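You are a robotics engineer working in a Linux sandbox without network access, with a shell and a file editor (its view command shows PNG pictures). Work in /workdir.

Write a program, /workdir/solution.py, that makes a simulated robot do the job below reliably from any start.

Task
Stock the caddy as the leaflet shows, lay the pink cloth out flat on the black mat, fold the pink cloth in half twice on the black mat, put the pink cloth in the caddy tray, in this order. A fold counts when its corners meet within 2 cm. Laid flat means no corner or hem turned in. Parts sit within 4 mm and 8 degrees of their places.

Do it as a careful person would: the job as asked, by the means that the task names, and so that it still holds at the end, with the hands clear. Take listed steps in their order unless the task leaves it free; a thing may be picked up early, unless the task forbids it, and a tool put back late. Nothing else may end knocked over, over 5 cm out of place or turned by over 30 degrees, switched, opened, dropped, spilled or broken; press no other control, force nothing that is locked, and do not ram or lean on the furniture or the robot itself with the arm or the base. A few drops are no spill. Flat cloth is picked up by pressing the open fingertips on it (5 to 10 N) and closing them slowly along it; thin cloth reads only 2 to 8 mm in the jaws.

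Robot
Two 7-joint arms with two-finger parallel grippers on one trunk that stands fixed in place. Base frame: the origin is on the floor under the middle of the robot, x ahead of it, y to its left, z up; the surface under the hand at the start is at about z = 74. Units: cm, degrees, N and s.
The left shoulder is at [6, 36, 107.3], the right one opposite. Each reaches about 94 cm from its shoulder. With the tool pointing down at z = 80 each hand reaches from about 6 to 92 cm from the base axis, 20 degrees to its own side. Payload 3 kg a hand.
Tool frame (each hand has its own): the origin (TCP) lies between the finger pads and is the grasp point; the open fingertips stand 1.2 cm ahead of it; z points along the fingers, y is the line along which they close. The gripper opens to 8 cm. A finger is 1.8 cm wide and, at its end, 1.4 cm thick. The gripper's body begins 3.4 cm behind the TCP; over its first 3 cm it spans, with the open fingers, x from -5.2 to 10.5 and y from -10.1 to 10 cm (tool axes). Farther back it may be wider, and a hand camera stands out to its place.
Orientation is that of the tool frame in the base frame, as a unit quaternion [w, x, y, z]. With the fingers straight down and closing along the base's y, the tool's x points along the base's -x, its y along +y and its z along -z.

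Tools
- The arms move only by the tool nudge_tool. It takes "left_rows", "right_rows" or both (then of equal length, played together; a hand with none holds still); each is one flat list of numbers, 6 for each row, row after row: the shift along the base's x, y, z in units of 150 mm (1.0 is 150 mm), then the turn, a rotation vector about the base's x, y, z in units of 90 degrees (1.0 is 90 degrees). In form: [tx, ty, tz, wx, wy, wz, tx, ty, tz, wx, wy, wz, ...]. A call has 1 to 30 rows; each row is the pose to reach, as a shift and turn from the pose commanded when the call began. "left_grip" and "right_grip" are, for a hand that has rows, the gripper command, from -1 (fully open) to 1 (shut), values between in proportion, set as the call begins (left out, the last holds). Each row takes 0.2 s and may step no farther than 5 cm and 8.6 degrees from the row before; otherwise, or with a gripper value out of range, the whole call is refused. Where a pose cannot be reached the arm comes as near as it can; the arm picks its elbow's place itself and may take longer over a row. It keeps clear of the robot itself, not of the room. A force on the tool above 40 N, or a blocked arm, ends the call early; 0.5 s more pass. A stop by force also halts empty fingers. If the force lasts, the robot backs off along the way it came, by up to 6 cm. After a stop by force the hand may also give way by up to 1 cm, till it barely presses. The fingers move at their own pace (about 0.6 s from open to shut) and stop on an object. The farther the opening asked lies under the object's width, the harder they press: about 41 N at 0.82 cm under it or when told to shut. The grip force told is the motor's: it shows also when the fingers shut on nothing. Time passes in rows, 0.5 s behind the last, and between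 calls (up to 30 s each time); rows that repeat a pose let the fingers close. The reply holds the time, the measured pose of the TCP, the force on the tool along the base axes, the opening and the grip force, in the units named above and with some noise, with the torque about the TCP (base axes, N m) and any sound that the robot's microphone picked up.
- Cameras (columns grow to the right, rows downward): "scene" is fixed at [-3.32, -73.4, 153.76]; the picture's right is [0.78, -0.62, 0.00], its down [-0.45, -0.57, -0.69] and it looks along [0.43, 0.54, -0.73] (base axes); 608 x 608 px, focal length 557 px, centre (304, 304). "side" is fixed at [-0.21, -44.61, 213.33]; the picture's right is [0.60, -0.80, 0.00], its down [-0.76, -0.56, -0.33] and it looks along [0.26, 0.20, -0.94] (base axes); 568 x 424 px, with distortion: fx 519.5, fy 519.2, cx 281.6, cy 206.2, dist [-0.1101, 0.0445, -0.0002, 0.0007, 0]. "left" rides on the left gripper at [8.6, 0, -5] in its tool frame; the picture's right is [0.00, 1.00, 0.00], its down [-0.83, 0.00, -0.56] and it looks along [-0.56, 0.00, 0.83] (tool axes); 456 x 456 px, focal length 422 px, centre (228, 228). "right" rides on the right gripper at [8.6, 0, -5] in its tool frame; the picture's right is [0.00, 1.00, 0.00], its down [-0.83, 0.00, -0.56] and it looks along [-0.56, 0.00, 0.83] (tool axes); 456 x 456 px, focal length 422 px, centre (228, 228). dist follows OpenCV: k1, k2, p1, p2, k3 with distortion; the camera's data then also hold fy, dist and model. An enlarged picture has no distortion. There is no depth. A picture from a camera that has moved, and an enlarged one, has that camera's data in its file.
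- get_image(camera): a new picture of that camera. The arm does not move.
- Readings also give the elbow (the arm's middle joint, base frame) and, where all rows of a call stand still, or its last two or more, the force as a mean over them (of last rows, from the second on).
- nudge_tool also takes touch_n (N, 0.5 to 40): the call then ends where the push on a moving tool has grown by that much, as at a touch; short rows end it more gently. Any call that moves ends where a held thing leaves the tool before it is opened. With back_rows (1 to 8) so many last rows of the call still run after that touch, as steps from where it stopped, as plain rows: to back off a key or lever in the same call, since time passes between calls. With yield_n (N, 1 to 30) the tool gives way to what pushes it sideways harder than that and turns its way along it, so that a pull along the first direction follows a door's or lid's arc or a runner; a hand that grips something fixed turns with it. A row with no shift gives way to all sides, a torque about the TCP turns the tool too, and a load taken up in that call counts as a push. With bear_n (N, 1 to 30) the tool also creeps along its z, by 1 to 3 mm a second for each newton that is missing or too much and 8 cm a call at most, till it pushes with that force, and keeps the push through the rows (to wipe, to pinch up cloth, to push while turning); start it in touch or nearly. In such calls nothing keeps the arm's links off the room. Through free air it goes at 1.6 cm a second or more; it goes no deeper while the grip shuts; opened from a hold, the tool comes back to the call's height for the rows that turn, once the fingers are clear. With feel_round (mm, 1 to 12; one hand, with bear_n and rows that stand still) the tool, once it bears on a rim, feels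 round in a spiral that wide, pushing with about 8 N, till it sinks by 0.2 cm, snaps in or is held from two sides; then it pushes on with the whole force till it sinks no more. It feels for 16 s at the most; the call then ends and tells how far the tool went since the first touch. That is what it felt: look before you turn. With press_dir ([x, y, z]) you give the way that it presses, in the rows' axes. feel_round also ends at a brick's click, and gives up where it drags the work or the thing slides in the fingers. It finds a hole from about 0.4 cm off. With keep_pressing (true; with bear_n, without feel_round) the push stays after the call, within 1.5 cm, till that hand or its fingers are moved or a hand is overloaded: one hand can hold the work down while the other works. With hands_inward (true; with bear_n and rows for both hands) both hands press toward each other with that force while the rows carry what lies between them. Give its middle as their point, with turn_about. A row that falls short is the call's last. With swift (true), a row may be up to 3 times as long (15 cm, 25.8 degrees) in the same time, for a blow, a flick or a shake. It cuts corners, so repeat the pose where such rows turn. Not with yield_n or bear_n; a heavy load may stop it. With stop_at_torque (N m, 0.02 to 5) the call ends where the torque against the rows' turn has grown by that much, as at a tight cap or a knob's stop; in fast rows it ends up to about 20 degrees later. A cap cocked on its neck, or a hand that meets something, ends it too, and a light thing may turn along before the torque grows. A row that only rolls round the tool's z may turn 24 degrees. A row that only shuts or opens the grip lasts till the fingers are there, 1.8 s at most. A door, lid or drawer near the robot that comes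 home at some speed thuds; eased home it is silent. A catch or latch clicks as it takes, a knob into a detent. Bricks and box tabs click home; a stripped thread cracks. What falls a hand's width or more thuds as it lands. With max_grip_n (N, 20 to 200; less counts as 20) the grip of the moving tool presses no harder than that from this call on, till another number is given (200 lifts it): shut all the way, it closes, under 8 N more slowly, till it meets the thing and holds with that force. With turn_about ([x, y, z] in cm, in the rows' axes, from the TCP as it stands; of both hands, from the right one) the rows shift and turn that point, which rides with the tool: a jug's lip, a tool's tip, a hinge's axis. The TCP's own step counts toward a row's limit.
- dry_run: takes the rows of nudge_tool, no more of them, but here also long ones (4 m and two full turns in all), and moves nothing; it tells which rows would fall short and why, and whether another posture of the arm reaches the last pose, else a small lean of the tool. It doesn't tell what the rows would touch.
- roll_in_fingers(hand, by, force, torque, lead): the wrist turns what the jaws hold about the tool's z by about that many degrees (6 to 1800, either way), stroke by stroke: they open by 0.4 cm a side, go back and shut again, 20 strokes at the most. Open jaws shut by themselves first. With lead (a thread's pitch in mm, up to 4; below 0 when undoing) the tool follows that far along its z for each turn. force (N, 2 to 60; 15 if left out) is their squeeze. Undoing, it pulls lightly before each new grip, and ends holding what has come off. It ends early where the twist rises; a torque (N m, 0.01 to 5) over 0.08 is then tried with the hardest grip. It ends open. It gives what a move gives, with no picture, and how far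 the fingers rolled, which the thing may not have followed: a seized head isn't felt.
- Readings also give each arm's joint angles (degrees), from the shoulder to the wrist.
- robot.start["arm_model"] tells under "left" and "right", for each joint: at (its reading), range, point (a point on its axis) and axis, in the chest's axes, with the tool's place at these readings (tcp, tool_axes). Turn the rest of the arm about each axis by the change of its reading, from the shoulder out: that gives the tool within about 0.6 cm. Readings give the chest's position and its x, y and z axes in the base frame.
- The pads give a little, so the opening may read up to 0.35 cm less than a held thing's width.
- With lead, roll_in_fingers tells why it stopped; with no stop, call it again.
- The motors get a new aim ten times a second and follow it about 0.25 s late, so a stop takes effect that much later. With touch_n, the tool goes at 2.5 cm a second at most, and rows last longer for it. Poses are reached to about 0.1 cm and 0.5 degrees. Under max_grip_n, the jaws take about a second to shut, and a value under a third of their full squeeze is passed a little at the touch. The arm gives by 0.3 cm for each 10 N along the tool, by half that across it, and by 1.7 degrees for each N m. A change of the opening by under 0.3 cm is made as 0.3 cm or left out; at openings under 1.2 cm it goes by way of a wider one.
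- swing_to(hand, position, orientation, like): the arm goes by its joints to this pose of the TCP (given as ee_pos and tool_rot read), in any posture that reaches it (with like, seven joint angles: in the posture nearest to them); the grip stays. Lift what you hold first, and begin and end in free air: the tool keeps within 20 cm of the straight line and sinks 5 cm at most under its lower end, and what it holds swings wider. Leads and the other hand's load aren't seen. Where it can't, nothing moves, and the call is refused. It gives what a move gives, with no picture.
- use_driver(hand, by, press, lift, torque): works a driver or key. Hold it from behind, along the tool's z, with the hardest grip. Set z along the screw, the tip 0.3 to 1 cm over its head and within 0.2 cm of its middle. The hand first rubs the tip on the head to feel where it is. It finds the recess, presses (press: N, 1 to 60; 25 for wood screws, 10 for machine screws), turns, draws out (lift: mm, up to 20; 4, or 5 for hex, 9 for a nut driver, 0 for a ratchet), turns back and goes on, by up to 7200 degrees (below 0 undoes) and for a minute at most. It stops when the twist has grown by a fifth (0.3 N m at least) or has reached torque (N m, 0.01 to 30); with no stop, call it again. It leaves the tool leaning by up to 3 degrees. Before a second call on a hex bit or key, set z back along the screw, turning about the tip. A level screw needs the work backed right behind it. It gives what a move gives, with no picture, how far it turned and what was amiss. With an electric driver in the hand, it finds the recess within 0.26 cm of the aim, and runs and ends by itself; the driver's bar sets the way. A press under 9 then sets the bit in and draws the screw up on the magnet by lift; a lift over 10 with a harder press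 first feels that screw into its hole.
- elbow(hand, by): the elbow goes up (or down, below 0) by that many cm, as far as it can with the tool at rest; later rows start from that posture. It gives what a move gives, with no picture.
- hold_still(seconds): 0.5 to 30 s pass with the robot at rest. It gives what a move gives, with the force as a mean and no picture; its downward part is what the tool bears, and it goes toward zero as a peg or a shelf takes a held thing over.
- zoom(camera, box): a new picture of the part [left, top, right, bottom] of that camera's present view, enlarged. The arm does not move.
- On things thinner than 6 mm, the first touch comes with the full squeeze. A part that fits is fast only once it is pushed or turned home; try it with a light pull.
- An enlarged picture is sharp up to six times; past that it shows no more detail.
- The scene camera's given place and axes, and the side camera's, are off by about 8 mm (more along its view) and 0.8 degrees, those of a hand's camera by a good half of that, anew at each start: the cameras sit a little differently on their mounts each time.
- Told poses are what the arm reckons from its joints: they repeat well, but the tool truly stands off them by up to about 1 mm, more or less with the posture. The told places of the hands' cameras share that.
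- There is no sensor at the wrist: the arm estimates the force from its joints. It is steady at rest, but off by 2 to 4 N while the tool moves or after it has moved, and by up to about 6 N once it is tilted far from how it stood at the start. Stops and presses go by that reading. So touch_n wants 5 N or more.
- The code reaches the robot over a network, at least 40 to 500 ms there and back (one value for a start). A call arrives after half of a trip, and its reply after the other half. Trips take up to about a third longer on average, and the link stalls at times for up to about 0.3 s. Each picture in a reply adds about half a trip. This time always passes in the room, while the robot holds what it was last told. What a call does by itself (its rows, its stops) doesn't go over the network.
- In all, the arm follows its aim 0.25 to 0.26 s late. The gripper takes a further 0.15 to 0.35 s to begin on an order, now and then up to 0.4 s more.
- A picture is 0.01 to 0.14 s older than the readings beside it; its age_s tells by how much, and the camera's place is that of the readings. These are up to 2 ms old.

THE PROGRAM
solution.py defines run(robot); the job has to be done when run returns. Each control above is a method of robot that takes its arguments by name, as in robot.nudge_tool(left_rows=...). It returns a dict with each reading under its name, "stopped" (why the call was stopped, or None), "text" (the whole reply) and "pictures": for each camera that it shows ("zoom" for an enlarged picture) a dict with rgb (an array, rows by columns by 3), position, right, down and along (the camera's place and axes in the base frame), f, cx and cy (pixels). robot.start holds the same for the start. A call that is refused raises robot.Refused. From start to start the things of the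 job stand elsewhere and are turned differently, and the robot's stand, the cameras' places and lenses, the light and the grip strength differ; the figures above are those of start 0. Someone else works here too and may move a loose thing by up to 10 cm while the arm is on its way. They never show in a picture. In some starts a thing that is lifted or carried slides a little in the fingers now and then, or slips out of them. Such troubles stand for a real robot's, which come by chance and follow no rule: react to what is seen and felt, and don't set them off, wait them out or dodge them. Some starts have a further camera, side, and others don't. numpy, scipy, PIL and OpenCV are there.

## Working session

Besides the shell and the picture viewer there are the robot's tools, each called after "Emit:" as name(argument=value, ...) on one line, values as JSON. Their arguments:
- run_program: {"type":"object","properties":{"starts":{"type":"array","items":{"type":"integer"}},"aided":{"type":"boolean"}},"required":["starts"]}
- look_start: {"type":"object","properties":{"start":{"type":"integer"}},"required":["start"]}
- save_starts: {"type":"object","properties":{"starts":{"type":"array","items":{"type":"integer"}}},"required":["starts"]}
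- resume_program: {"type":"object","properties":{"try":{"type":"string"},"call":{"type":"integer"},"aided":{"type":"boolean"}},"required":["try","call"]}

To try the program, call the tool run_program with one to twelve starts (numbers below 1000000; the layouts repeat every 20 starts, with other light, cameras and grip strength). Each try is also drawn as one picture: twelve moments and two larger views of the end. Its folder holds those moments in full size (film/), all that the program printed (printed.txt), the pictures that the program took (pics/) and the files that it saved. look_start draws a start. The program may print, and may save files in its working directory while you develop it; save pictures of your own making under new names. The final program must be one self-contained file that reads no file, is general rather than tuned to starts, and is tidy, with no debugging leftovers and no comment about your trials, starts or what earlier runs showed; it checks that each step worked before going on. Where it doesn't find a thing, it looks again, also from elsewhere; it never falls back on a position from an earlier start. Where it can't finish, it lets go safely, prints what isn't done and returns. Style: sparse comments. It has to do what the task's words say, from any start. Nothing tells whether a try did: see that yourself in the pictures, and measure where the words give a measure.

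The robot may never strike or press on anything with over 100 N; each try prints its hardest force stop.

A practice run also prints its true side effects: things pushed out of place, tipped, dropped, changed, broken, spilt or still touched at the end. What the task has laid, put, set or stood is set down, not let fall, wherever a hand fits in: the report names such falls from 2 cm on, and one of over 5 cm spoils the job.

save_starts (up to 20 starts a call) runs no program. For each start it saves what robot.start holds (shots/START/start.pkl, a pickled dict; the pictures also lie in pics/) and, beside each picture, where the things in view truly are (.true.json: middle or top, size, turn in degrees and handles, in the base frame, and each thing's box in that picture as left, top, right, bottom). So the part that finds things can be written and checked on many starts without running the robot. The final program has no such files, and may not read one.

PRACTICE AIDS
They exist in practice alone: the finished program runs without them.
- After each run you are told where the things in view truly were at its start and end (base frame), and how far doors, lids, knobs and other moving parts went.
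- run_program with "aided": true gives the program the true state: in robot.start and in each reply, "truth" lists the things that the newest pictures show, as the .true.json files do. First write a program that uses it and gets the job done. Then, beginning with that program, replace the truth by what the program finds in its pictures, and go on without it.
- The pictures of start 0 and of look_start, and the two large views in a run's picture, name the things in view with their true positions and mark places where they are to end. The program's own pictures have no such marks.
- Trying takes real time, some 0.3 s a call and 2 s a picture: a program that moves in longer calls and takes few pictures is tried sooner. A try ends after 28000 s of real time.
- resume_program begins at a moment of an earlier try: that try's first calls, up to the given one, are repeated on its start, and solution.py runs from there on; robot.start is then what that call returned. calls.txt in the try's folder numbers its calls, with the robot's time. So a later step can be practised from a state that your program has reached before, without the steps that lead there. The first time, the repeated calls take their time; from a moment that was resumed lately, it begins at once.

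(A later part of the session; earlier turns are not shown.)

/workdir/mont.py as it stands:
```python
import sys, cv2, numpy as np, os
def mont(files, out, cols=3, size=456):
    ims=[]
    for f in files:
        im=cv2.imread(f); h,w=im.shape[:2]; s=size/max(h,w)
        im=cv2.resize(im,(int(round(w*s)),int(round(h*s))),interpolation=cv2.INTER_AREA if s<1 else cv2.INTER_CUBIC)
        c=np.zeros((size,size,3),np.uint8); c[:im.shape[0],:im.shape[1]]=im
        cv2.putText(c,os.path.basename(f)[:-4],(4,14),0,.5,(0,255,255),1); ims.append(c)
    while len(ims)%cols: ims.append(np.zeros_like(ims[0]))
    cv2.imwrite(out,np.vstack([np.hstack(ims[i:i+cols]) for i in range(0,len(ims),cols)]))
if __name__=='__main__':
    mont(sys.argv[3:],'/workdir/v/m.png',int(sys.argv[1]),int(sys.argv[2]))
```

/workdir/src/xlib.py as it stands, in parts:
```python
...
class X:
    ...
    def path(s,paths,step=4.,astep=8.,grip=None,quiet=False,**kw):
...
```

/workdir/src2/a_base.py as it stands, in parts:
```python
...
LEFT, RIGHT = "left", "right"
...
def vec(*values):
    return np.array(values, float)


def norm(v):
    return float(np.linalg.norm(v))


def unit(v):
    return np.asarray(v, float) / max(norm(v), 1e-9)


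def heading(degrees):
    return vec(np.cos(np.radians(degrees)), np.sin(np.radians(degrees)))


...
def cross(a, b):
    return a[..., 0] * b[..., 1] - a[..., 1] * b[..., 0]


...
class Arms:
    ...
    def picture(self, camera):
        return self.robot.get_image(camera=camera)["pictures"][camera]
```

Emit:
run_program(starts=[20,21,23,25,26,32], aided=true)

```text
start 20: the program ran to its end; ended at 87 s after 47 calls; force stops 0; side effects: none; picture: runs/041_start20/film.png
truly, at the start (base frame, cm): spray bottle middle [41.8, -59.6, 79.7], turned 163.0 degrees; glue stick middle [34.1, -53.5, 78.6], turned 84.0 degrees; oil dropper middle [36.2, -37.7, 78.4], turned -85.0 degrees; tube of nozzle needles middle [34.7, -31.7, 78.3], turned -90.0 degrees; pink cloth middle [56.8, 28.4, 76.0], its own corners [[45.3, 24.0, 74.1], [56.9, 26.7, 74.1], [64.9, 39.3, 74.1], [56.2, 21.8, 74.1]], 25% lying open; black mat top [48.2, -8.0, 74.3], turned -90.0 degrees; caddy tray top [49.7, -44.5, 74.7], turned -90.0 degrees; cleaning caddy middle [49.7, -41.8, 75.6], turned -90.0 degrees; leaflet middle [81.2, -15.0, 87.3], turned -97.0 degrees
truly, at the end (base frame, cm): spray bottle middle [41.8, -59.6, 79.7], turned 163.0 degrees; glue stick middle [34.1, -53.5, 78.6], turned 84.0 degrees; oil dropper middle [36.2, -37.7, 78.4], turned -85.0 degrees; tube of nozzle needles middle [34.7, -31.7, 78.3], turned -90.0 degrees; pink cloth middle [56.8, 28.4, 76.0], its own corners [[45.3, 24.0, 74.1], [56.9, 26.7, 74.1], [64.9, 39.3, 74.1], [56.2, 21.8, 74.1]], 25% lying open; black mat top [48.2, -8.0, 74.3], turned -90.0 degrees; caddy tray top [49.7, -44.5, 74.7], turned -90.0 degrees; cleaning caddy middle [49.7, -41.8, 75.6], turned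 -90.0 degrees
None
86.1 56.594425439834595

start 21: the program ran to its end; ended at 75 s after 47 calls; force stops 0; side effects: none; picture: runs/041_start21/film.png
truly, at the start (base frame, cm): spray bottle middle [42.7, -55.5, 79.7], turned 18.0 degrees; glue stick middle [39.0, -36.9, 78.6], turned -156.0 degrees; oil dropper middle [43.9, -47.3, 78.4], turned -82.0 degrees; tube of nozzle needles middle [41.3, -31.5, 78.3], turned -119.0 degrees; pink cloth middle [59.4, 19.9, 75.9], its own corners [[48.9, 15.7, 74.1], [59.9, 17.3, 74.1], [67.9, 30.9, 74.1], [60.0, 13.3, 74.1]], 22% lying open; black mat top [58.2, -8.0, 74.3], turned -90.0 degrees; caddy tray top [59.7, -44.5, 74.7], turned -90.0 degrees; cleaning caddy middle [59.7, -41.8, 75.6], turned -90.0 degrees
truly, at the end (base frame, cm): spray bottle middle [42.7, -55.5, 79.7], turned 18.0 degrees; glue stick middle [39.0, -36.9, 78.6], turned -156.0 degrees; oil dropper middle [43.9, -47.3, 78.4], turned -82.0 degrees; tube of nozzle needles middle [41.3, -31.5, 78.3], turned -119.0 degrees; pink cloth middle [59.4, 19.9, 75.9], its own corners [[48.9, 15.7, 74.1], [59.9, 17.3, 74.1], [67.9, 30.9, 74.1], [60.0, 13.3, 74.1]], 22% lying open; black mat top [58.2, -8.0, 74.3], turned -90.0 degrees; caddy tray top [59.7, -44.5, 74.7], turned -90.0 degrees; cleaning caddy middle [59.7, -41.8, 75.6], turned -90.0 degrees
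None
74.0 51.44258975982666

start 23: the program ran to its end; ended at 70 s after 47 calls; force stops 0; side effects: none; picture: runs/041_start23/film.png
truly, at the start (base frame, cm): spray bottle middle [52.5, -43.5, 79.7], turned -147.0 degrees; glue stick middle [48.6, -15.5, 78.6], turned 16.0 degrees; oil dropper middle [53.5, -19.9, 78.4], turned -100.0 degrees; tube of nozzle needles middle [57.2, -13.7, 78.3], turned -99.0 degrees; pink cloth middle [67.2, 41.3, 76.0], its own corners [[57.6, 41.5, 74.4], [68.0, 41.2, 74.1], [75.9, 51.1, 74.2], [61.8, 36.9, 74.1]], 21% lying open; black mat top [68.2, 12.0, 74.3], turned -90.0 degrees; caddy tray top [69.7, -24.5, 74.7], turned -90.0 degrees; cleaning caddy middle [69.7, -21.8, 75.6], turned -90.0 degrees
truly, at the end (base frame, cm): spray bottle middle [52.5, -43.5, 79.7], turned -147.0 degrees; glue stick middle [48.6, -15.5, 78.6], turned 16.0 degrees; oil dropper middle [53.5, -19.9, 78.4], turned -100.0 degrees; tube of nozzle needles middle [57.2, -13.7, 78.3], turned -99.0 degrees; pink cloth middle [67.2, 41.3, 76.0], its own corners [[57.6, 41.5, 74.4], [68.0, 41.2, 74.1], [75.9, 51.1, 74.2], [61.8, 36.9, 74.1]], 21% lying open; black mat top [68.2, 12.0, 74.3], turned -90.0 degrees; caddy tray top [69.7, -24.5, 74.7], turned -90.0 degrees; cleaning caddy middle [69.7, -21.8, 75.6], turned -90.0 degrees; leaflet middle [99.3, -5.6, 87.3], turned -92.0 degrees
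None
left out of reach [ 7.10e+01  4.04e+01  1.06e+02 -1.00e-01 -3.23e+01 -3.00e-01] [ 71.5  41.3 106.    0.  -34.2   0. ] [-0.6, 61.0, -10.7, 22.6, 6.4, 129.0, -5.9]
right out of reach [ 6.140e+01 -2.500e+00  1.129e+02  1.000e-01 -3.220e+01 -1.000e-01] [ 62.5   0.  113.    0.  -34.2   0. ] [21.3, 52.6, 13.4, 28.8, 7.3, 127.0, 35.1]
right out of reach [ 6.56e+01 -2.24e+01  1.17e+02  1.35e+01 -3.16e+01  1.00e-01] [ 66.  -23.8 119.    0.  -34.2   0. ] [12.3, 47.3, 2.0, 29.9, -1.6, 134.4, -0.2]
right out of reach [ 67.8 -19.5 110.1   9.7 -32.3  -0.2] [ 74.  -12.2  93.    0.  -34.2   0. ] [13.1, 55.1, 3.2, 26.8, 0.5, 130.3, 6.1]
69.6 50.36127209663391

start 25: the program ran to its end; ended at 73 s after 47 calls; force stops 0; side effects: none; picture: runs/041_start25/film.png
truly, at the start (base frame, cm): spray bottle middle [42.3, -40.8, 79.7], turned -155.0 degrees; glue stick middle [36.9, -26.8, 78.6], turned 97.0 degrees; oil dropper middle [34.4, -11.1, 78.4], turned -117.0 degrees; tube of nozzle needles middle [40.9, -14.7, 78.3], turned -114.0 degrees; pink cloth middle [55.7, 44.9, 76.2], its own corners [[45.7, 39.8, 74.1], [56.1, 42.7, 74.1], [61.4, 56.4, 74.1], [56.1, 37.4, 74.1]], 20% lying open; black mat top [53.2, 17.0, 74.3], turned -90.0 degrees; caddy tray top [54.7, -19.5, 74.7], turned -90.0 degrees; cleaning caddy middle [54.7, -16.8, 75.6], turned -90.0 degrees
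truly, at the end (base frame, cm): spray bottle middle [42.3, -40.8, 79.7], turned -155.0 degrees; glue stick middle [36.9, -26.8, 78.6], turned 97.0 degrees; oil dropper middle [34.4, -11.1, 78.4], turned -117.0 degrees; tube of nozzle needles middle [40.9, -14.7, 78.3], turned -114.0 degrees; pink cloth middle [55.7, 44.9, 76.2], its own corners [[45.7, 39.8, 74.1], [56.1, 42.7, 74.1], [61.4, 56.4, 74.1], [56.1, 37.4, 74.1]], 20% lying open; black mat top [53.2, 17.0, 74.3], turned -90.0 degrees; caddy tray top [54.7, -19.5, 74.7], turned -90.0 degrees; cleaning caddy middle [54.7, -16.8, 75.6], turned -90.0 degrees
None
72.7 52.08689022064209

start 26: the program ran to its end; ended at 70 s after 47 calls; force stops 0; side effects: none; picture: runs/041_start26/film.png
truly, at the start (base frame, cm): spray bottle middle [46.5, -42.9, 79.7], turned 93.0 degrees; glue stick middle [41.1, -42.9, 78.6], turned 26.0 degrees; oil dropper middle [44.0, -52.7, 78.4], turned -79.0 degrees; tube of nozzle needles middle [39.2, -36.5, 78.3], turned -99.0 degrees; pink cloth middle [64.7, 13.4, 76.0], its own corners [[52.3, 13.3, 74.3], [62.7, 14.1, 74.1], [76.5, 22.4, 74.3], [61.3, 7.2, 74.9]], 20% lying open; black mat top [58.2, -13.0, 74.3], turned -90.0 degrees; caddy tray top [59.7, -49.5, 74.7], turned -90.0 degrees; cleaning caddy middle [59.7, -46.8, 75.6], turned -90.0 degrees; leaflet middle [87.9, -27.6, 87.3], turned -90.0 degrees
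truly, at the end (base frame, cm): spray bottle middle [46.5, -42.9, 79.7], turned 93.0 degrees; glue stick middle [41.1, -42.9, 78.6], turned 26.0 degrees; oil dropper middle [44.0, -52.7, 78.4], turned -79.0 degrees; tube of nozzle needles middle [39.2, -36.5, 78.3], turned -99.0 degrees; pink cloth middle [64.7, 13.4, 76.0], its own corners [[52.3, 13.3, 74.3], [62.7, 14.1, 74.1], [76.5, 22.4, 74.3], [61.3, 7.2, 74.9]], 20% lying open; black mat top [58.2, -13.0, 74.3], turned -90.0 degrees; caddy tray top [59.7, -49.5, 74.7], turned -90.0 degrees; cleaning caddy middle [59.7, -46.8, 75.6], turned -90.0 degrees
None
left out of reach [ 68.   11.9 106.2  -0.2 -30.5  -0.3] [ 69.   13.4 106.    0.  -34.2   0. ] [19.6, 54.9, -5.2, 33.3, 14.3, 120.8, 19.5]
69.2 50.82763409614563

start 32: the program ran to its end; ended at 75 s after 47 calls; force stops 0; side effects: none; picture: runs/041_start32/film.png
truly, at the start (base frame, cm): spray bottle middle [38.2, -64.5, 79.7], turned 146.0 degrees; glue stick middle [40.2, -55.0, 78.6], turned -172.0 degrees; oil dropper middle [35.8, -53.4, 78.4], turned -114.0 degrees; tube of nozzle needles middle [36.5, -49.0, 78.3], turned -74.0 degrees; pink cloth middle [60.9, 9.3, 76.1], its own corners [[51.3, 3.4, 74.1], [61.1, 7.6, 74.1], [67.9, 20.8, 74.1], [62.4, 3.5, 74.1]], 21% lying open; black mat top [53.2, -23.0, 74.3], turned -90.0 degrees; caddy tray top [54.7, -59.5, 74.7], turned -90.0 degrees; cleaning caddy middle [54.7, -56.8, 75.6], turned -90.0 degrees
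truly, at the end (base frame, cm): spray bottle middle [38.2, -64.5, 79.7], turned 146.0 degrees; glue stick middle [40.2, -55.0, 78.6], turned -172.0 degrees; oil dropper middle [35.8, -53.4, 78.4], turned -114.0 degrees; tube of nozzle needles middle [36.5, -49.0, 78.3], turned -74.0 degrees; pink cloth middle [60.9, 9.3, 76.1], its own corners [[51.3, 3.4, 74.1], [61.1, 7.6, 74.1], [67.9, 20.8, 74.1], [62.4, 3.5, 74.1]], 21% lying open; caddy tray top [54.7, -59.5, 74.7], turned -90.0 degrees; cleaning caddy middle [54.7, -56.8, 75.6], turned -90.0 degrees
out of reach
74.2 52.11602425575256
```

```bash
ls /workdir/runs | tail -8
```

```text
039_start0
040_start0
041_start20
041_start21
041_start23
041_start25
041_start26
041_start32
```

```bash
cd /workdir && ls runs/041_start20 runs/041_start20/pics | head -70; cd runs/041_start20/pics; python3 /workdir/mont.py 6 300 $(ls *.png | grep -v '^000')
```

```text
runs/041_start20:
calls.txt
data.pkl
film
film.png
pics
printed.txt
solution.py

runs/041_start20/pics:
000_left.json
000_left.png
000_right.json
000_right.png
000_scene.json
000_scene.png
000_side.json
000_side.png
002_left.json
002_left.png
003_right.json
003_right.png
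007_left.json
007_left.png
010_left.json
010_left.png
013_left.json
013_left.png
015_left.json
015_left.png
018_left.json
018_left.png
020_left.json
020_left.png
024_left.json
024_left.png
027_left.json
027_left.png
031_right.json
031_right.png
033_right.json
033_right.png
036_right.json
036_right.png
038_right.json
038_right.png
041_right.json
041_right.png
043_right.json
043_right.png
047_right.json
047_right.png
049_right.json
049_right.png
052_right.json
052_right.png
054_right.json
054_right.png
057_right.json
057_right.png
059_right.json
059_right.png
```

View /workdir/v/m.png

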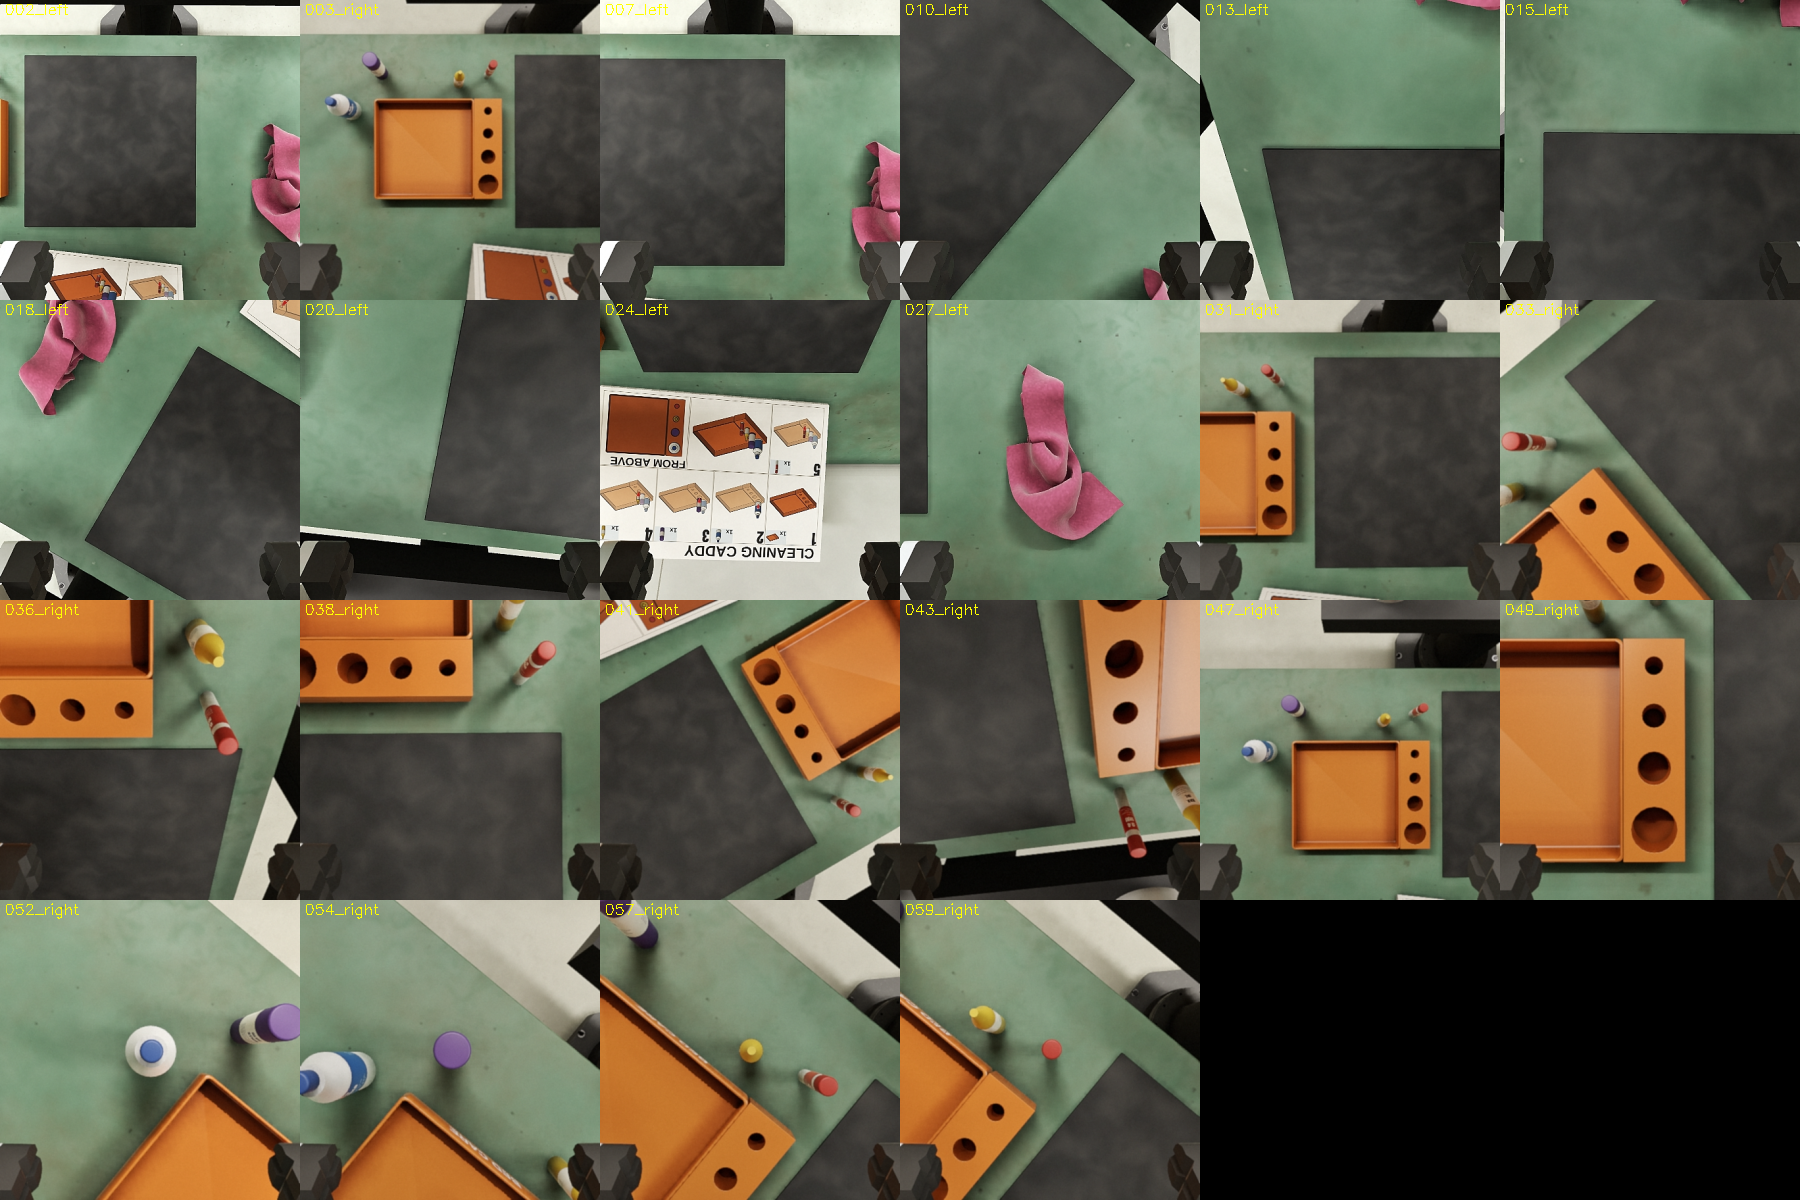

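```bash
cd /workdir && cat > v/pk.py <<'E'
import pickle,sys,glob,cv2,numpy as np
def mont(ims,cols,size,out='/workdir/v/m.png',labels=None):
    o=[]
    for i,im in enumerate(ims):
        if im.ndim==2: im=np.dstack([im]*3)
        im=np.ascontiguousarray(im[...,::-1]).astype(np.uint8); h,w=im.shape[:2]; s=size/max(h,w)
        im=cv2.resize(im,(int(round(w*s)),int(round(h*s))),interpolation=cv2.INTER_AREA if s<1 else cv2.INTER_CUBIC)
        c=np.zeros((size,size,3),np.uint8); c[:im.shape[0],:im.shape[1]]=im
        if labels: cv2.putText(c,str(labels[i]),(4,14),0,.5,(0,255,255),1)
        o.append(c)
    while len(o)%cols: o.append(np.zeros_like(o[0]))
    cv2.imwrite(out,np.vstack([np.hstack(o[i:i+cols]) for i in range(0,len(o),cols)]))
if __name__=='__main__':
    ims=[]
    for tag in sys.argv[2:]:
        for f in sorted(glob.glob(f'/workdir/runs/{sys.argv[1]}_*/data.pkl')):
            P=pickle.load(open(f,'rb'))[0]
            ims.append([p for p in P if p['tag']==tag][0]['rgb'])
    mont(ims,6,300)
E
python3 v/pk.py 041 high all leaf cloth
```

```text
(no output)
```

View /workdir/v/m.png

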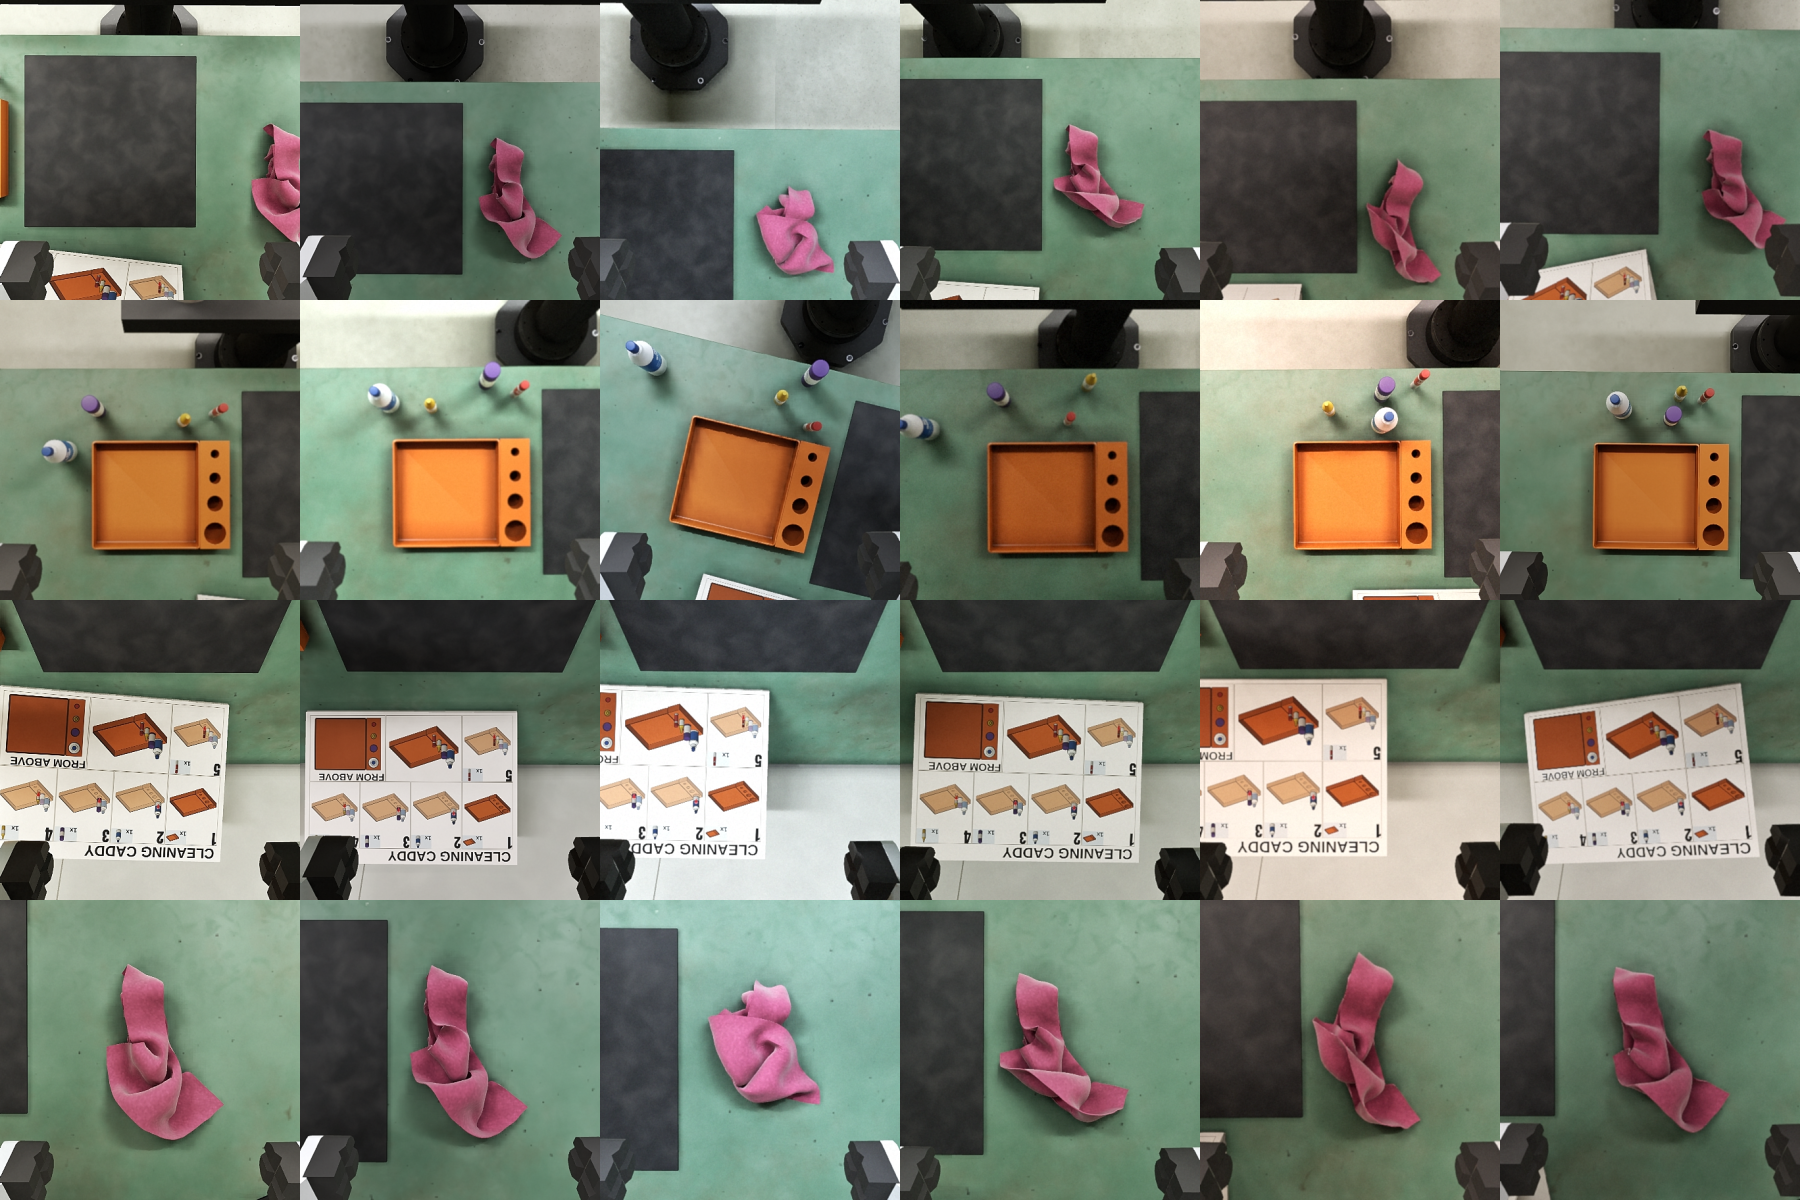

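```bash
cd /workdir
cat > src2/b_vision.py <<'E'


# ---------------------------------------------------------------- pictures

TABLE = 74.0
MAT_TOP = TABLE + 0.3
DECK = TABLE + 3.3


class View:
    """A picture of a hand camera. mount is the camera's shift and turn from its told place, in its own axes."""

    def __init__(self, picture, mount, opening=8.0):
        self.rgb = np.asarray(picture["rgb"], np.float32)[..., :3]
        self.f = picture["f"]
        self.centre = vec(picture["cx"], picture["cy"]) - 0.5
        self.told_place = vec(*picture["position"])
        self.told_axes = np.array([picture["right"], picture["down"], picture["along"]], float).T
        self.remount(mount)
        rows, cols = np.indices(self.rgb.shape[:2])
        across, down = np.abs(cols - self.centre[0]) / self.f, (rows - self.centre[1]) / self.f
        self.clear = (down < 0.27) | (across < (opening / 2 - 0.4) / 11)

    def remount(self, mount):
        self.place = self.told_place + self.told_axes @ mount[:3]
        self.axes = self.told_axes @ Rotation.from_rotvec(mount[3:], degrees=True).as_matrix()

    def project(self, xy, z):
        xy = np.asarray(xy, float)
        points = np.concatenate([xy, np.broadcast_to(z, xy.shape[:-1])[..., None]], -1)
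        local = (points - self.place) @ self.axes
        return self.centre + self.f * local[..., :2] / np.maximum(local[..., 2:], 1e-3)

    def ground(self, pixels, z):
        flat = (np.asarray(pixels, float) - self.centre) / self.f
        rays = np.concatenate([flat, np.ones_like(flat[..., :1])], -1) @ self.axes.T
        return self.place[:2] + rays[..., :2] * ((z - self.place[2]) / np.minimum(rays[..., 2], -1e-3))[..., None]

    def sample(self, image, xy, z):
        """The image's values at points of the level z (xy: rows by columns by 2); 0 outside the picture."""
        return cv2.remap(image.astype(np.float32), self.project(xy, z).astype(np.float32), None, cv2.INTER_LINEAR)

    def sees(self, xy, z):
        return self.sample(self.clear, xy, z) > 0.99

    def smooth(self):
        return cv2.GaussianBlur(self.rgb, (0, 0), 0.8)

    def hue_mask(self, low, high, saturation, value=25):
        hue, sat, val = cv2.split(cv2.cvtColor(self.smooth(), cv2.COLOR_RGB2HSV))
        return ((hue - low) % 360 <= (high - low) % 360) & (sat > saturation) & (val > value) & self.clear

    def table_mask(self):
        return self.hue_mask(85, 185, 0.12)

    def dark_mask(self):
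        rgb, table = self.smooth(), self.table_mask()
        level = np.median(rgb[table][:, 1]) if table.sum() > 500 else 140.0
        spread = rgb.max(2) - rgb.min(2)
        return (rgb[..., 1] < 0.68 * level) & (spread < 0.24 * rgb.max(2) + 2) & self.clear


class Plan:
    """A grid over a part of a level plane; rows run along x and columns along y."""

    def __init__(self, centre, half, cell):
        self.cell = cell
        self.origin = np.asarray(centre, float) - half
        steps = np.arange(int(2 * half / cell) + 1) * cell
        self.xy = self.origin + np.stack(np.meshgrid(steps, steps, indexing="ij"), -1)

    def outlines(self, mask):
        """The outlines of the mask's pieces, largest first, counter-clockwise."""
        found, _ = cv2.findContours(mask.astype(np.uint8), cv2.RETR_EXTERNAL, cv2.CHAIN_APPROX_NONE)
        found = [self.origin + c[:, 0, ::-1] * self.cell for c in sorted(found, key=cv2.contourArea, reverse=True)]
        return [c if signed_area(c) > 0 else c[::-1] for c in found if len(c) > 8]

    def disc(self, radius):
        n = 2 * int(round(radius / self.cell)) + 1
        return cv2.getStructuringElement(cv2.MORPH_ELLIPSE, (n, n))

    def opened(self, mask, radius):
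        return cv2.morphologyEx(mask.astype(np.uint8), cv2.MORPH_OPEN, self.disc(radius)) > 0

    def closed(self, mask, radius):
        return cv2.morphologyEx(mask.astype(np.uint8), cv2.MORPH_CLOSE, self.disc(radius)) > 0

    def at(self, image, xy):
        index = np.clip(np.round((np.asarray(xy) - self.origin) / self.cell).astype(int), 0, len(image) - 1)
        return image[index[..., 0], index[..., 1]]


def signed_area(outline):
    return float(cross(outline, np.roll(outline, -1, 0)).sum() / 2)


class Box:
    """A rectangle on the table. Its u axis is the one nearest to the base's x."""

    def __init__(self, centre, yaw, size):
        quarter = round(yaw / 90)
        self.centre = np.asarray(centre, float)
        self.yaw = yaw - 90 * quarter
        self.size = np.asarray(size, float)[::-1 if quarter % 2 else 1]
        self.u, self.v = heading(self.yaw), heading(self.yaw + 90)

    @classmethod
    def around(cls, points):
        centre, size, yaw = cv2.minAreaRect(np.asarray(points, np.float32))
        return cls(centre, yaw, size)

    def point(self, u, v):
        return self.centre + np.multiply.outer(u, self.u) + np.multiply.outer(v, self.v)

    def local(self, xy):
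        return (np.asarray(xy) - self.centre) @ np.array([self.u, self.v]).T

    def sides(self):
        """The outward normal, distance from the middle and half length of each side."""
        a, b = self.size / 2
        return [(self.u, a, b), (self.v, b, a), (-self.u, a, b), (-self.v, b, a)]


def find_mat(views):
    """The box round the largest dark patch that the table surrounds, and whether all of it was in view."""
    plan = Plan((60, 0), 75, 0.4)
    dark = sum(v.sample(v.dark_mask(), plan.xy, MAT_TOP) for v in views)
    table = sum(v.sample(v.table_mask(), plan.xy, MAT_TOP) for v in views)
    seen = sum(v.sees(plan.xy, MAT_TOP).astype(int) for v in views)
    best, best_score = (None, False), 0
    for outline in plan.outlines(plan.opened(plan.closed(dark > 0.45 * np.maximum(seen, 1), 0.4), 2.0))[:6]:
        box = Box.around(outline)
        rims = [box.centre + n * (d + 1.8) + np.outer(np.linspace(-h, h, 20), (-n[1], n[0])) for n, d, h in box.sides()]
        framed = [np.mean(plan.at(table, rim) > 0.5) for rim in rims]
        score = signed_area(outline) * np.mean(framed) ** 2
        if box.size.max() < 48 and score > max(best_score, 30):
            best, best_score = (box, min(framed) > 0.3 and box.size.min() > 0.9 * box.size.max()), score
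    return best


def mat_edge_pixels(view, mat, window):
    """For each side of the mat, the pixels at which its edge shows against the table."""
    across = np.arange(-window - 0.6, window + 0.6, 0.04)
    dark, table = view.dark_mask(), view.table_mask()
    found = []
    for normal, distance, half in mat.sides():
        along = np.arange(-half + 2, half - 2, 0.8)
        xy = mat.centre + np.outer(along, (-normal[1], normal[0]))[:, None] + np.outer(distance + across, normal)
        green = view.sample(view.rgb[..., 1], xy, MAT_TOP)
        inside, outside = view.sample(dark, xy, MAT_TOP), view.sample(table, xy, MAT_TOP)
        slope = ndimage.gaussian_filter1d(green, 2.5, axis=1, order=1)
        fit = (np.roll(inside, 12, 1) > 0.9) & (np.roll(outside, -12, 1) > 0.9)
        slope = np.where(fit, slope, 0)[:, 14:-14]
        peak = slope.argmax(1)
        good = slope.max(1) > 1.5
        found.append(view.project(xy[np.arange(len(xy)), peak + 14][good], MAT_TOP))
    return found


def calibrate(views, mat, mounts):
    """Fits the hand cameras' mounts and the mat's place so that all views agree on the mat's edges."""
    def unpack(x):
        return Box(x[12:14], x[14], x[15:17]), {LEFT: x[:6], RIGHT: x[6:12]}

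    def residuals(x):
        box, trial = unpack(x)
        errors = [x[:12] / 0.45]
        for (hand, view), sides in zip(views, edges):
            view.remount(trial[hand])
            for (normal, distance, _), pixels in zip(box.sides(), sides):
                flank_shows = (view.place[:2] - box.centre) @ normal > distance
                xy = view.ground(pixels, TABLE if flank_shows else MAT_TOP)
                errors.append(((xy - box.centre) @ normal - distance) / 0.15)
        return np.concatenate(errors)

    x = np.concatenate([mounts[LEFT], mounts[RIGHT], mat.centre, [mat.yaw], mat.size])
    for window in (2.2, 0.6):
        residuals_ready = unpack(x)
        for hand, view in views:
            view.remount(residuals_ready[1][hand])
        edges = [mat_edge_pixels(view, residuals_ready[0], window) for _, view in views]
        x = optimize.least_squares(residuals, x, loss="soft_l1", f_scale=1.0).x
    errors = np.abs(residuals(x)[12:]) * 0.15
    return (*unpack(x), float(np.median(errors)) if len(errors) > 150 else np.inf)


def find_caddy(view):
    """The box round the caddy and whether all of it is in view."""
    plan = Plan(view.ground(view.centre, DECK), 45, 0.2)
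    orange = view.sample(view.hue_mask(8, 42, 0.5), plan.xy, DECK) > 0.5
    inner = cv2.erode(view.sees(plan.xy, DECK).astype(np.uint8), plan.disc(0.6))
    for outline in plan.outlines(plan.opened(plan.closed(orange, 0.6), 1.6))[:1]:
        if signed_area(outline) > 60:
            return Box.around(outline), plan.at(inner, outline).mean() > 0.97
    return None, False


def find_hole(view, near, radius, search):
    """The middle of a hole of about this radius in the caddy's deck, or None."""
    plan = Plan(near, search + radius + 1, 0.05)
    red = np.log(view.sample(view.smooth()[..., :2].sum(2), plan.xy, DECK) + 20)
    deck = view.sample(view.hue_mask(8, 46, 0.4), plan.xy, DECK)
    spokes = np.array([heading(a) for a in np.arange(0, 360, 10)])
    best, best_score = None, 0.1
    for r in radius + np.arange(-0.15, 0.2, 0.05):
        score = np.zeros_like(red)
        for spoke in spokes:
            inner, outer = (tuple(-np.round(spoke * (r + d) / plan.cell).astype(int)) for d in (-0.12, 0.12))
            step = np.roll(red, outer, (0, 1)) - np.roll(red, inner, (0, 1))
            score += np.clip(step, -0.3, 0.3) * np.roll(deck, outer, (0, 1)) / len(spokes)
        score[np.linalg.norm(plan.xy - near, axis=2) > search] = 0
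        if score.max() > best_score:
            best, best_score = (plan.xy.reshape(-1, 2)[score.argmax()], r), score.max()
    if best is None:
        return None
    centre, r = best
    reach = r + np.arange(-0.4, 0.4, 0.02)
    xy = centre + spokes[:, None] * reach[:, None]
    slope = ndimage.gaussian_filter1d(view.sample(view.rgb[..., :2].sum(2), xy, DECK), 2.5, axis=1, order=1)[:, 8:-8]
    rim = xy[np.arange(len(xy)), slope.argmax(1) + 8]
    fit = optimize.least_squares(lambda c: np.linalg.norm(rim - c[:2], axis=1) - c[2], [*centre, r],
                                 loss="cauchy", f_scale=0.03)
    return fit.x[:2], fit.x[2], best_score
E
cat > v/t_cal.py <<'E'
import sys,glob,pickle,time
exec(open('/workdir/src2/a_base.py').read()+open('/workdir/src2/b_vision.py').read())
np.set_printoptions(precision=2,suppress=True,linewidth=200)
Z=np.zeros(6)
for f in sorted(glob.glob('/workdir/runs/041_*/data.pkl')):
    P,T,S=pickle.load(open(f,'rb'))
    m=vec(*T['black mat']['top'][:2])
    t=time.time()
    mat,whole=find_mat([View(p,Z) for p in P if p['tag']=='high'])
    print(f[-18:-9],'coarse',mat.centre-m,mat.size,round(mat.yaw,1),whole)
    if not whole: mat=Box(m+0.5,0.5,(36.4,36))
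    V=[(p['hand'],View(p,Z)) for p in P if p['tag'] in('high','cal')]
    mat,mo,e=calibrate(V,mat,{LEFT:Z,RIGHT:Z})
    print('   ',mat.centre-m,mat.size,round(mat.yaw,2),mo[LEFT],mo[RIGHT],round(e,3),round(time.time()-t,1))
    pickle.dump(mo,open(f.replace('data','mount'),'wb'))
    cad=vec(*T['cleaning caddy']['centre'][:2])
    v=View([p for p in P if p['tag']=='all'][0],mo[RIGHT]); b,w=find_caddy(v); print('    caddy',b.centre-cad,b.size,round(b.yaw,1),w)
    for tag in('all','holes'):
        v=View([p for p in P if p['tag']==tag][0],mo[RIGHT]); t=time.time()
        o=[find_hole(v,cad+(dx,9.6),r,1.5) for dx,r in((6.5,2.1),(1.3,1.55),(-3.1,1.15),(-7.4,0.9))]
        print('    ',[(k[0]-cad,round(float(k[1]),2),round(float(k[2]),2)) if k else None for k in o],round(time.time()-t,1))
E
python3 v/t_cal.py | sed 's/array//g'
```

```text
1_start20 coarse [-0.  -0.2] [36. 36.] 0.0 True
    [-0.15  0.01] [35.94 36.  ] 0.2 [-0.34 -0.28 -0.48 -0.23  0.26 -0.48] [-0.27 -0.02  0.42  0.11  0.48 -0.1 ] 0.011 2.9
    caddy [-0.01 -0.03] [20.  25.2] 0.0 True
     [(([6.93, 9.83]), 1.95, 0.3), (([1.52, 9.82]), 1.41, 0.3), (([-3.09,  9.81]), 1.0, 0.3), (([-7.51,  9.79]), 0.74, 0.3)] 0.3
     [(([6.92, 9.85]), 1.99, 0.3), (([1.51, 9.84]), 1.45, 0.3), (([-3.12,  9.81]), 1.04, 0.3), (([-7.53,  9.79]), 0.79, 0.3)] 0.3
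1_start21 coarse [-0.  -0.8] [36.  38.8] 0.0 True
    [-0.1   0.05] [35.84 35.99] 0.23 [-0.45  0.11 -0.18  0.09 -0.17 -0.51] [-0.18  0.04  0.27  0.07  0.08  0.09] 0.013 2.7
    caddy [0.17 0.07] [20. 25.] 0.0 True
     [(([6.96, 9.89]), 1.94, 0.3), (([1.57, 9.88]), 1.39, 0.3), (([-3.04,  9.86]), 0.97, 0.3), (([-7.45,  9.84]), 0.72, 0.3)] 0.3
     [(([6.99, 9.83]), 1.98, 0.3), (([1.61, 9.81]), 1.43, 0.3), (([-3.01,  9.78]), 1.03, 0.3), (([-7.4 ,  9.77]), 0.78, 0.3)] 0.3
1_start23 coarse [-2.8 -1.2] [31.2 37.2] 0.0 False
    [-0.15 -0.06] [35.74 35.88] 0.15 [ 0.36 -0.16 -0.23 -0.31 -0.01 -0.5 ] [-0.15 -0.11 -0.29 -0.58 -0.14  0.04] 0.028 2.4
    caddy [-0.01  0.12] [19.8 24.8] 0.0 True
     [(([6.96, 9.79]), 1.98, 0.3), (([1.55, 9.79]), 1.44, 0.3), (([-3.04,  9.78]), 1.04, 0.3), (([-7.45,  9.76]), 0.79, 0.3)] 0.3
     [(([6.95, 9.79]), 1.99, 0.3), (([1.56, 9.78]), 1.45, 0.3), (([-3.03,  9.76]), 1.05, 0.3), (([-7.44,  9.76]), 0.8, 0.3)] 0.3
1_start25 coarse [ 0.4 -1. ] [36.4 38. ] 0.0 True
    [0.12 0.01] [35.98 35.83] -0.22 [ 0.24 -0.35 -0.07 -0.35 -0.49  0.19] [ 0.3  -0.14  1.27  0.32  0.45  0.39] 0.033 2.7
    caddy [ 0.06 -0.04] [19.8 25.2] 0.0 True
     [(([7.03, 9.84]), 1.94, 0.3), (([1.66, 9.88]), 1.4, 0.3), (([-2.96,  9.9 ]), 0.98, 0.3), (([-7.38,  9.91]), 0.72, 0.3)] 0.3
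     [(([7.01, 9.92]), 1.99, 0.3), (([1.62, 9.94]), 1.44, 0.3), (([-3.01,  9.95]), 1.04, 0.3), (([-7.41,  9.97]), 0.79, 0.3)] 0.3
1_start26 coarse [-0.21  1.18] [36.15 38.15] 1.0 True
    [ 0.06 -0.05] [35.91 35.85] 0.04 [ 0.21 -0.01  0.32 -0.47  0.09  0.05] [-0.32  0.04  0.46  0.08  0.18  0.62] 0.022 3.5
    caddy [0.09 0.13] [20. 25.] -0.0 True
     [(([7.09, 9.82]), 1.98, 0.3), (([1.68, 9.82]), 1.44, 0.3), (([-2.93,  9.81]), 1.03, 0.3), (([-7.34,  9.82]), 0.78, 0.3)] 0.3
     [(([7.06, 9.81]), 2.0, 0.3), (([1.67, 9.81]), 1.45, 0.3), (([-2.94,  9.81]), 1.05, 0.3), (([-7.33,  9.81]), 0.81, 0.3)] 0.3
1_start32 coarse [-0.   0.4] [36.4 36. ] -0.0 True
    [ 0.   -0.04] [35.86 36.  ] -0.38 [-0.17  0.6   0.17 -0.1  -0.12  0.19] [ 0.04 -0.58 -0.4   0.06 -0.08  0.24] 0.022 2.8
    caddy [ 0.02 -0.1 ] [19.8 25.2] 0.0 True
     [(([6.96, 9.67]), 2.0, 0.3), (([1.57, 9.71]), 1.44, 0.3), (([-3.03,  9.74]), 1.05, 0.3), (([-7.43,  9.76]), 0.8, 0.3)] 0.3
     [(([6.9 , 9.81]), 2.0, 0.3), (([1.51, 9.85]), 1.45, 0.3), (([-3.09,  9.88]), 1.06, 0.3), (([-7.48,  9.91]), 0.81, 0.3)] 0.3
```

```bash
cd /workdir && cat > v/t_prof.py <<'E'
import sys,glob,pickle,time
sys.path.insert(0,'/workdir/v'); from pk import mont
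exec(open('/workdir/src2/a_base.py').read()+open('/workdir/src2/b_vision.py').read())
out=[]
for n in ('spray bottle','glue stick','oil dropper','tube of nozzle needles'):
    c=[]
    for f in sorted(glob.glob('/workdir/runs/041_*/data.pkl')):
        P,T,S=pickle.load(open(f,'rb')); mo=pickle.load(open(f.replace('data','mount'),'rb'))
        b=vec(*T[n]['centre'][:2])
        for p in P+[dict(S['right'],hand='right')]:
            v=View(p,mo[p['hand']]); px=v.project(np.array([b,b]),vec(74,86))
            if (px>10).all() and (px<446).all(): c.append((norm(px[0]-px[1]),v,b))
    c.sort(key=lambda t:-t[0])
    for _,v,b in c[:2]:
        d=unit(b-v.place[:2]); s=vec(-d[1],d[0])
        zz,aa=np.meshgrid(np.arange(87,73,-0.025),np.arange(-3.5,3.5,0.025),indexing='ij')
        im=cv2.remap(v.rgb,v.project(b+aa[...,None]*s,zz).astype(np.float32),None,cv2.INTER_CUBIC).clip(0,255).astype(np.uint8)
        for z in range(74,87): r=int((87-z)/0.025); cv2.line(im,(0,r),(30,r),(255,255,0)); cv2.putText(im,str(z),(0,r-2),0,.4,(255,255,0))
        for a in range(-3,4): x=int((a+3.5)/0.025); cv2.line(im,(x,0),(x,15),(255,255,0))
        out.append(im)
cv2.imwrite('/workdir/v/m.png',np.hstack(out)[...,::-1])
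E
python3 v/t_prof.py
```

```text
(no output)
```

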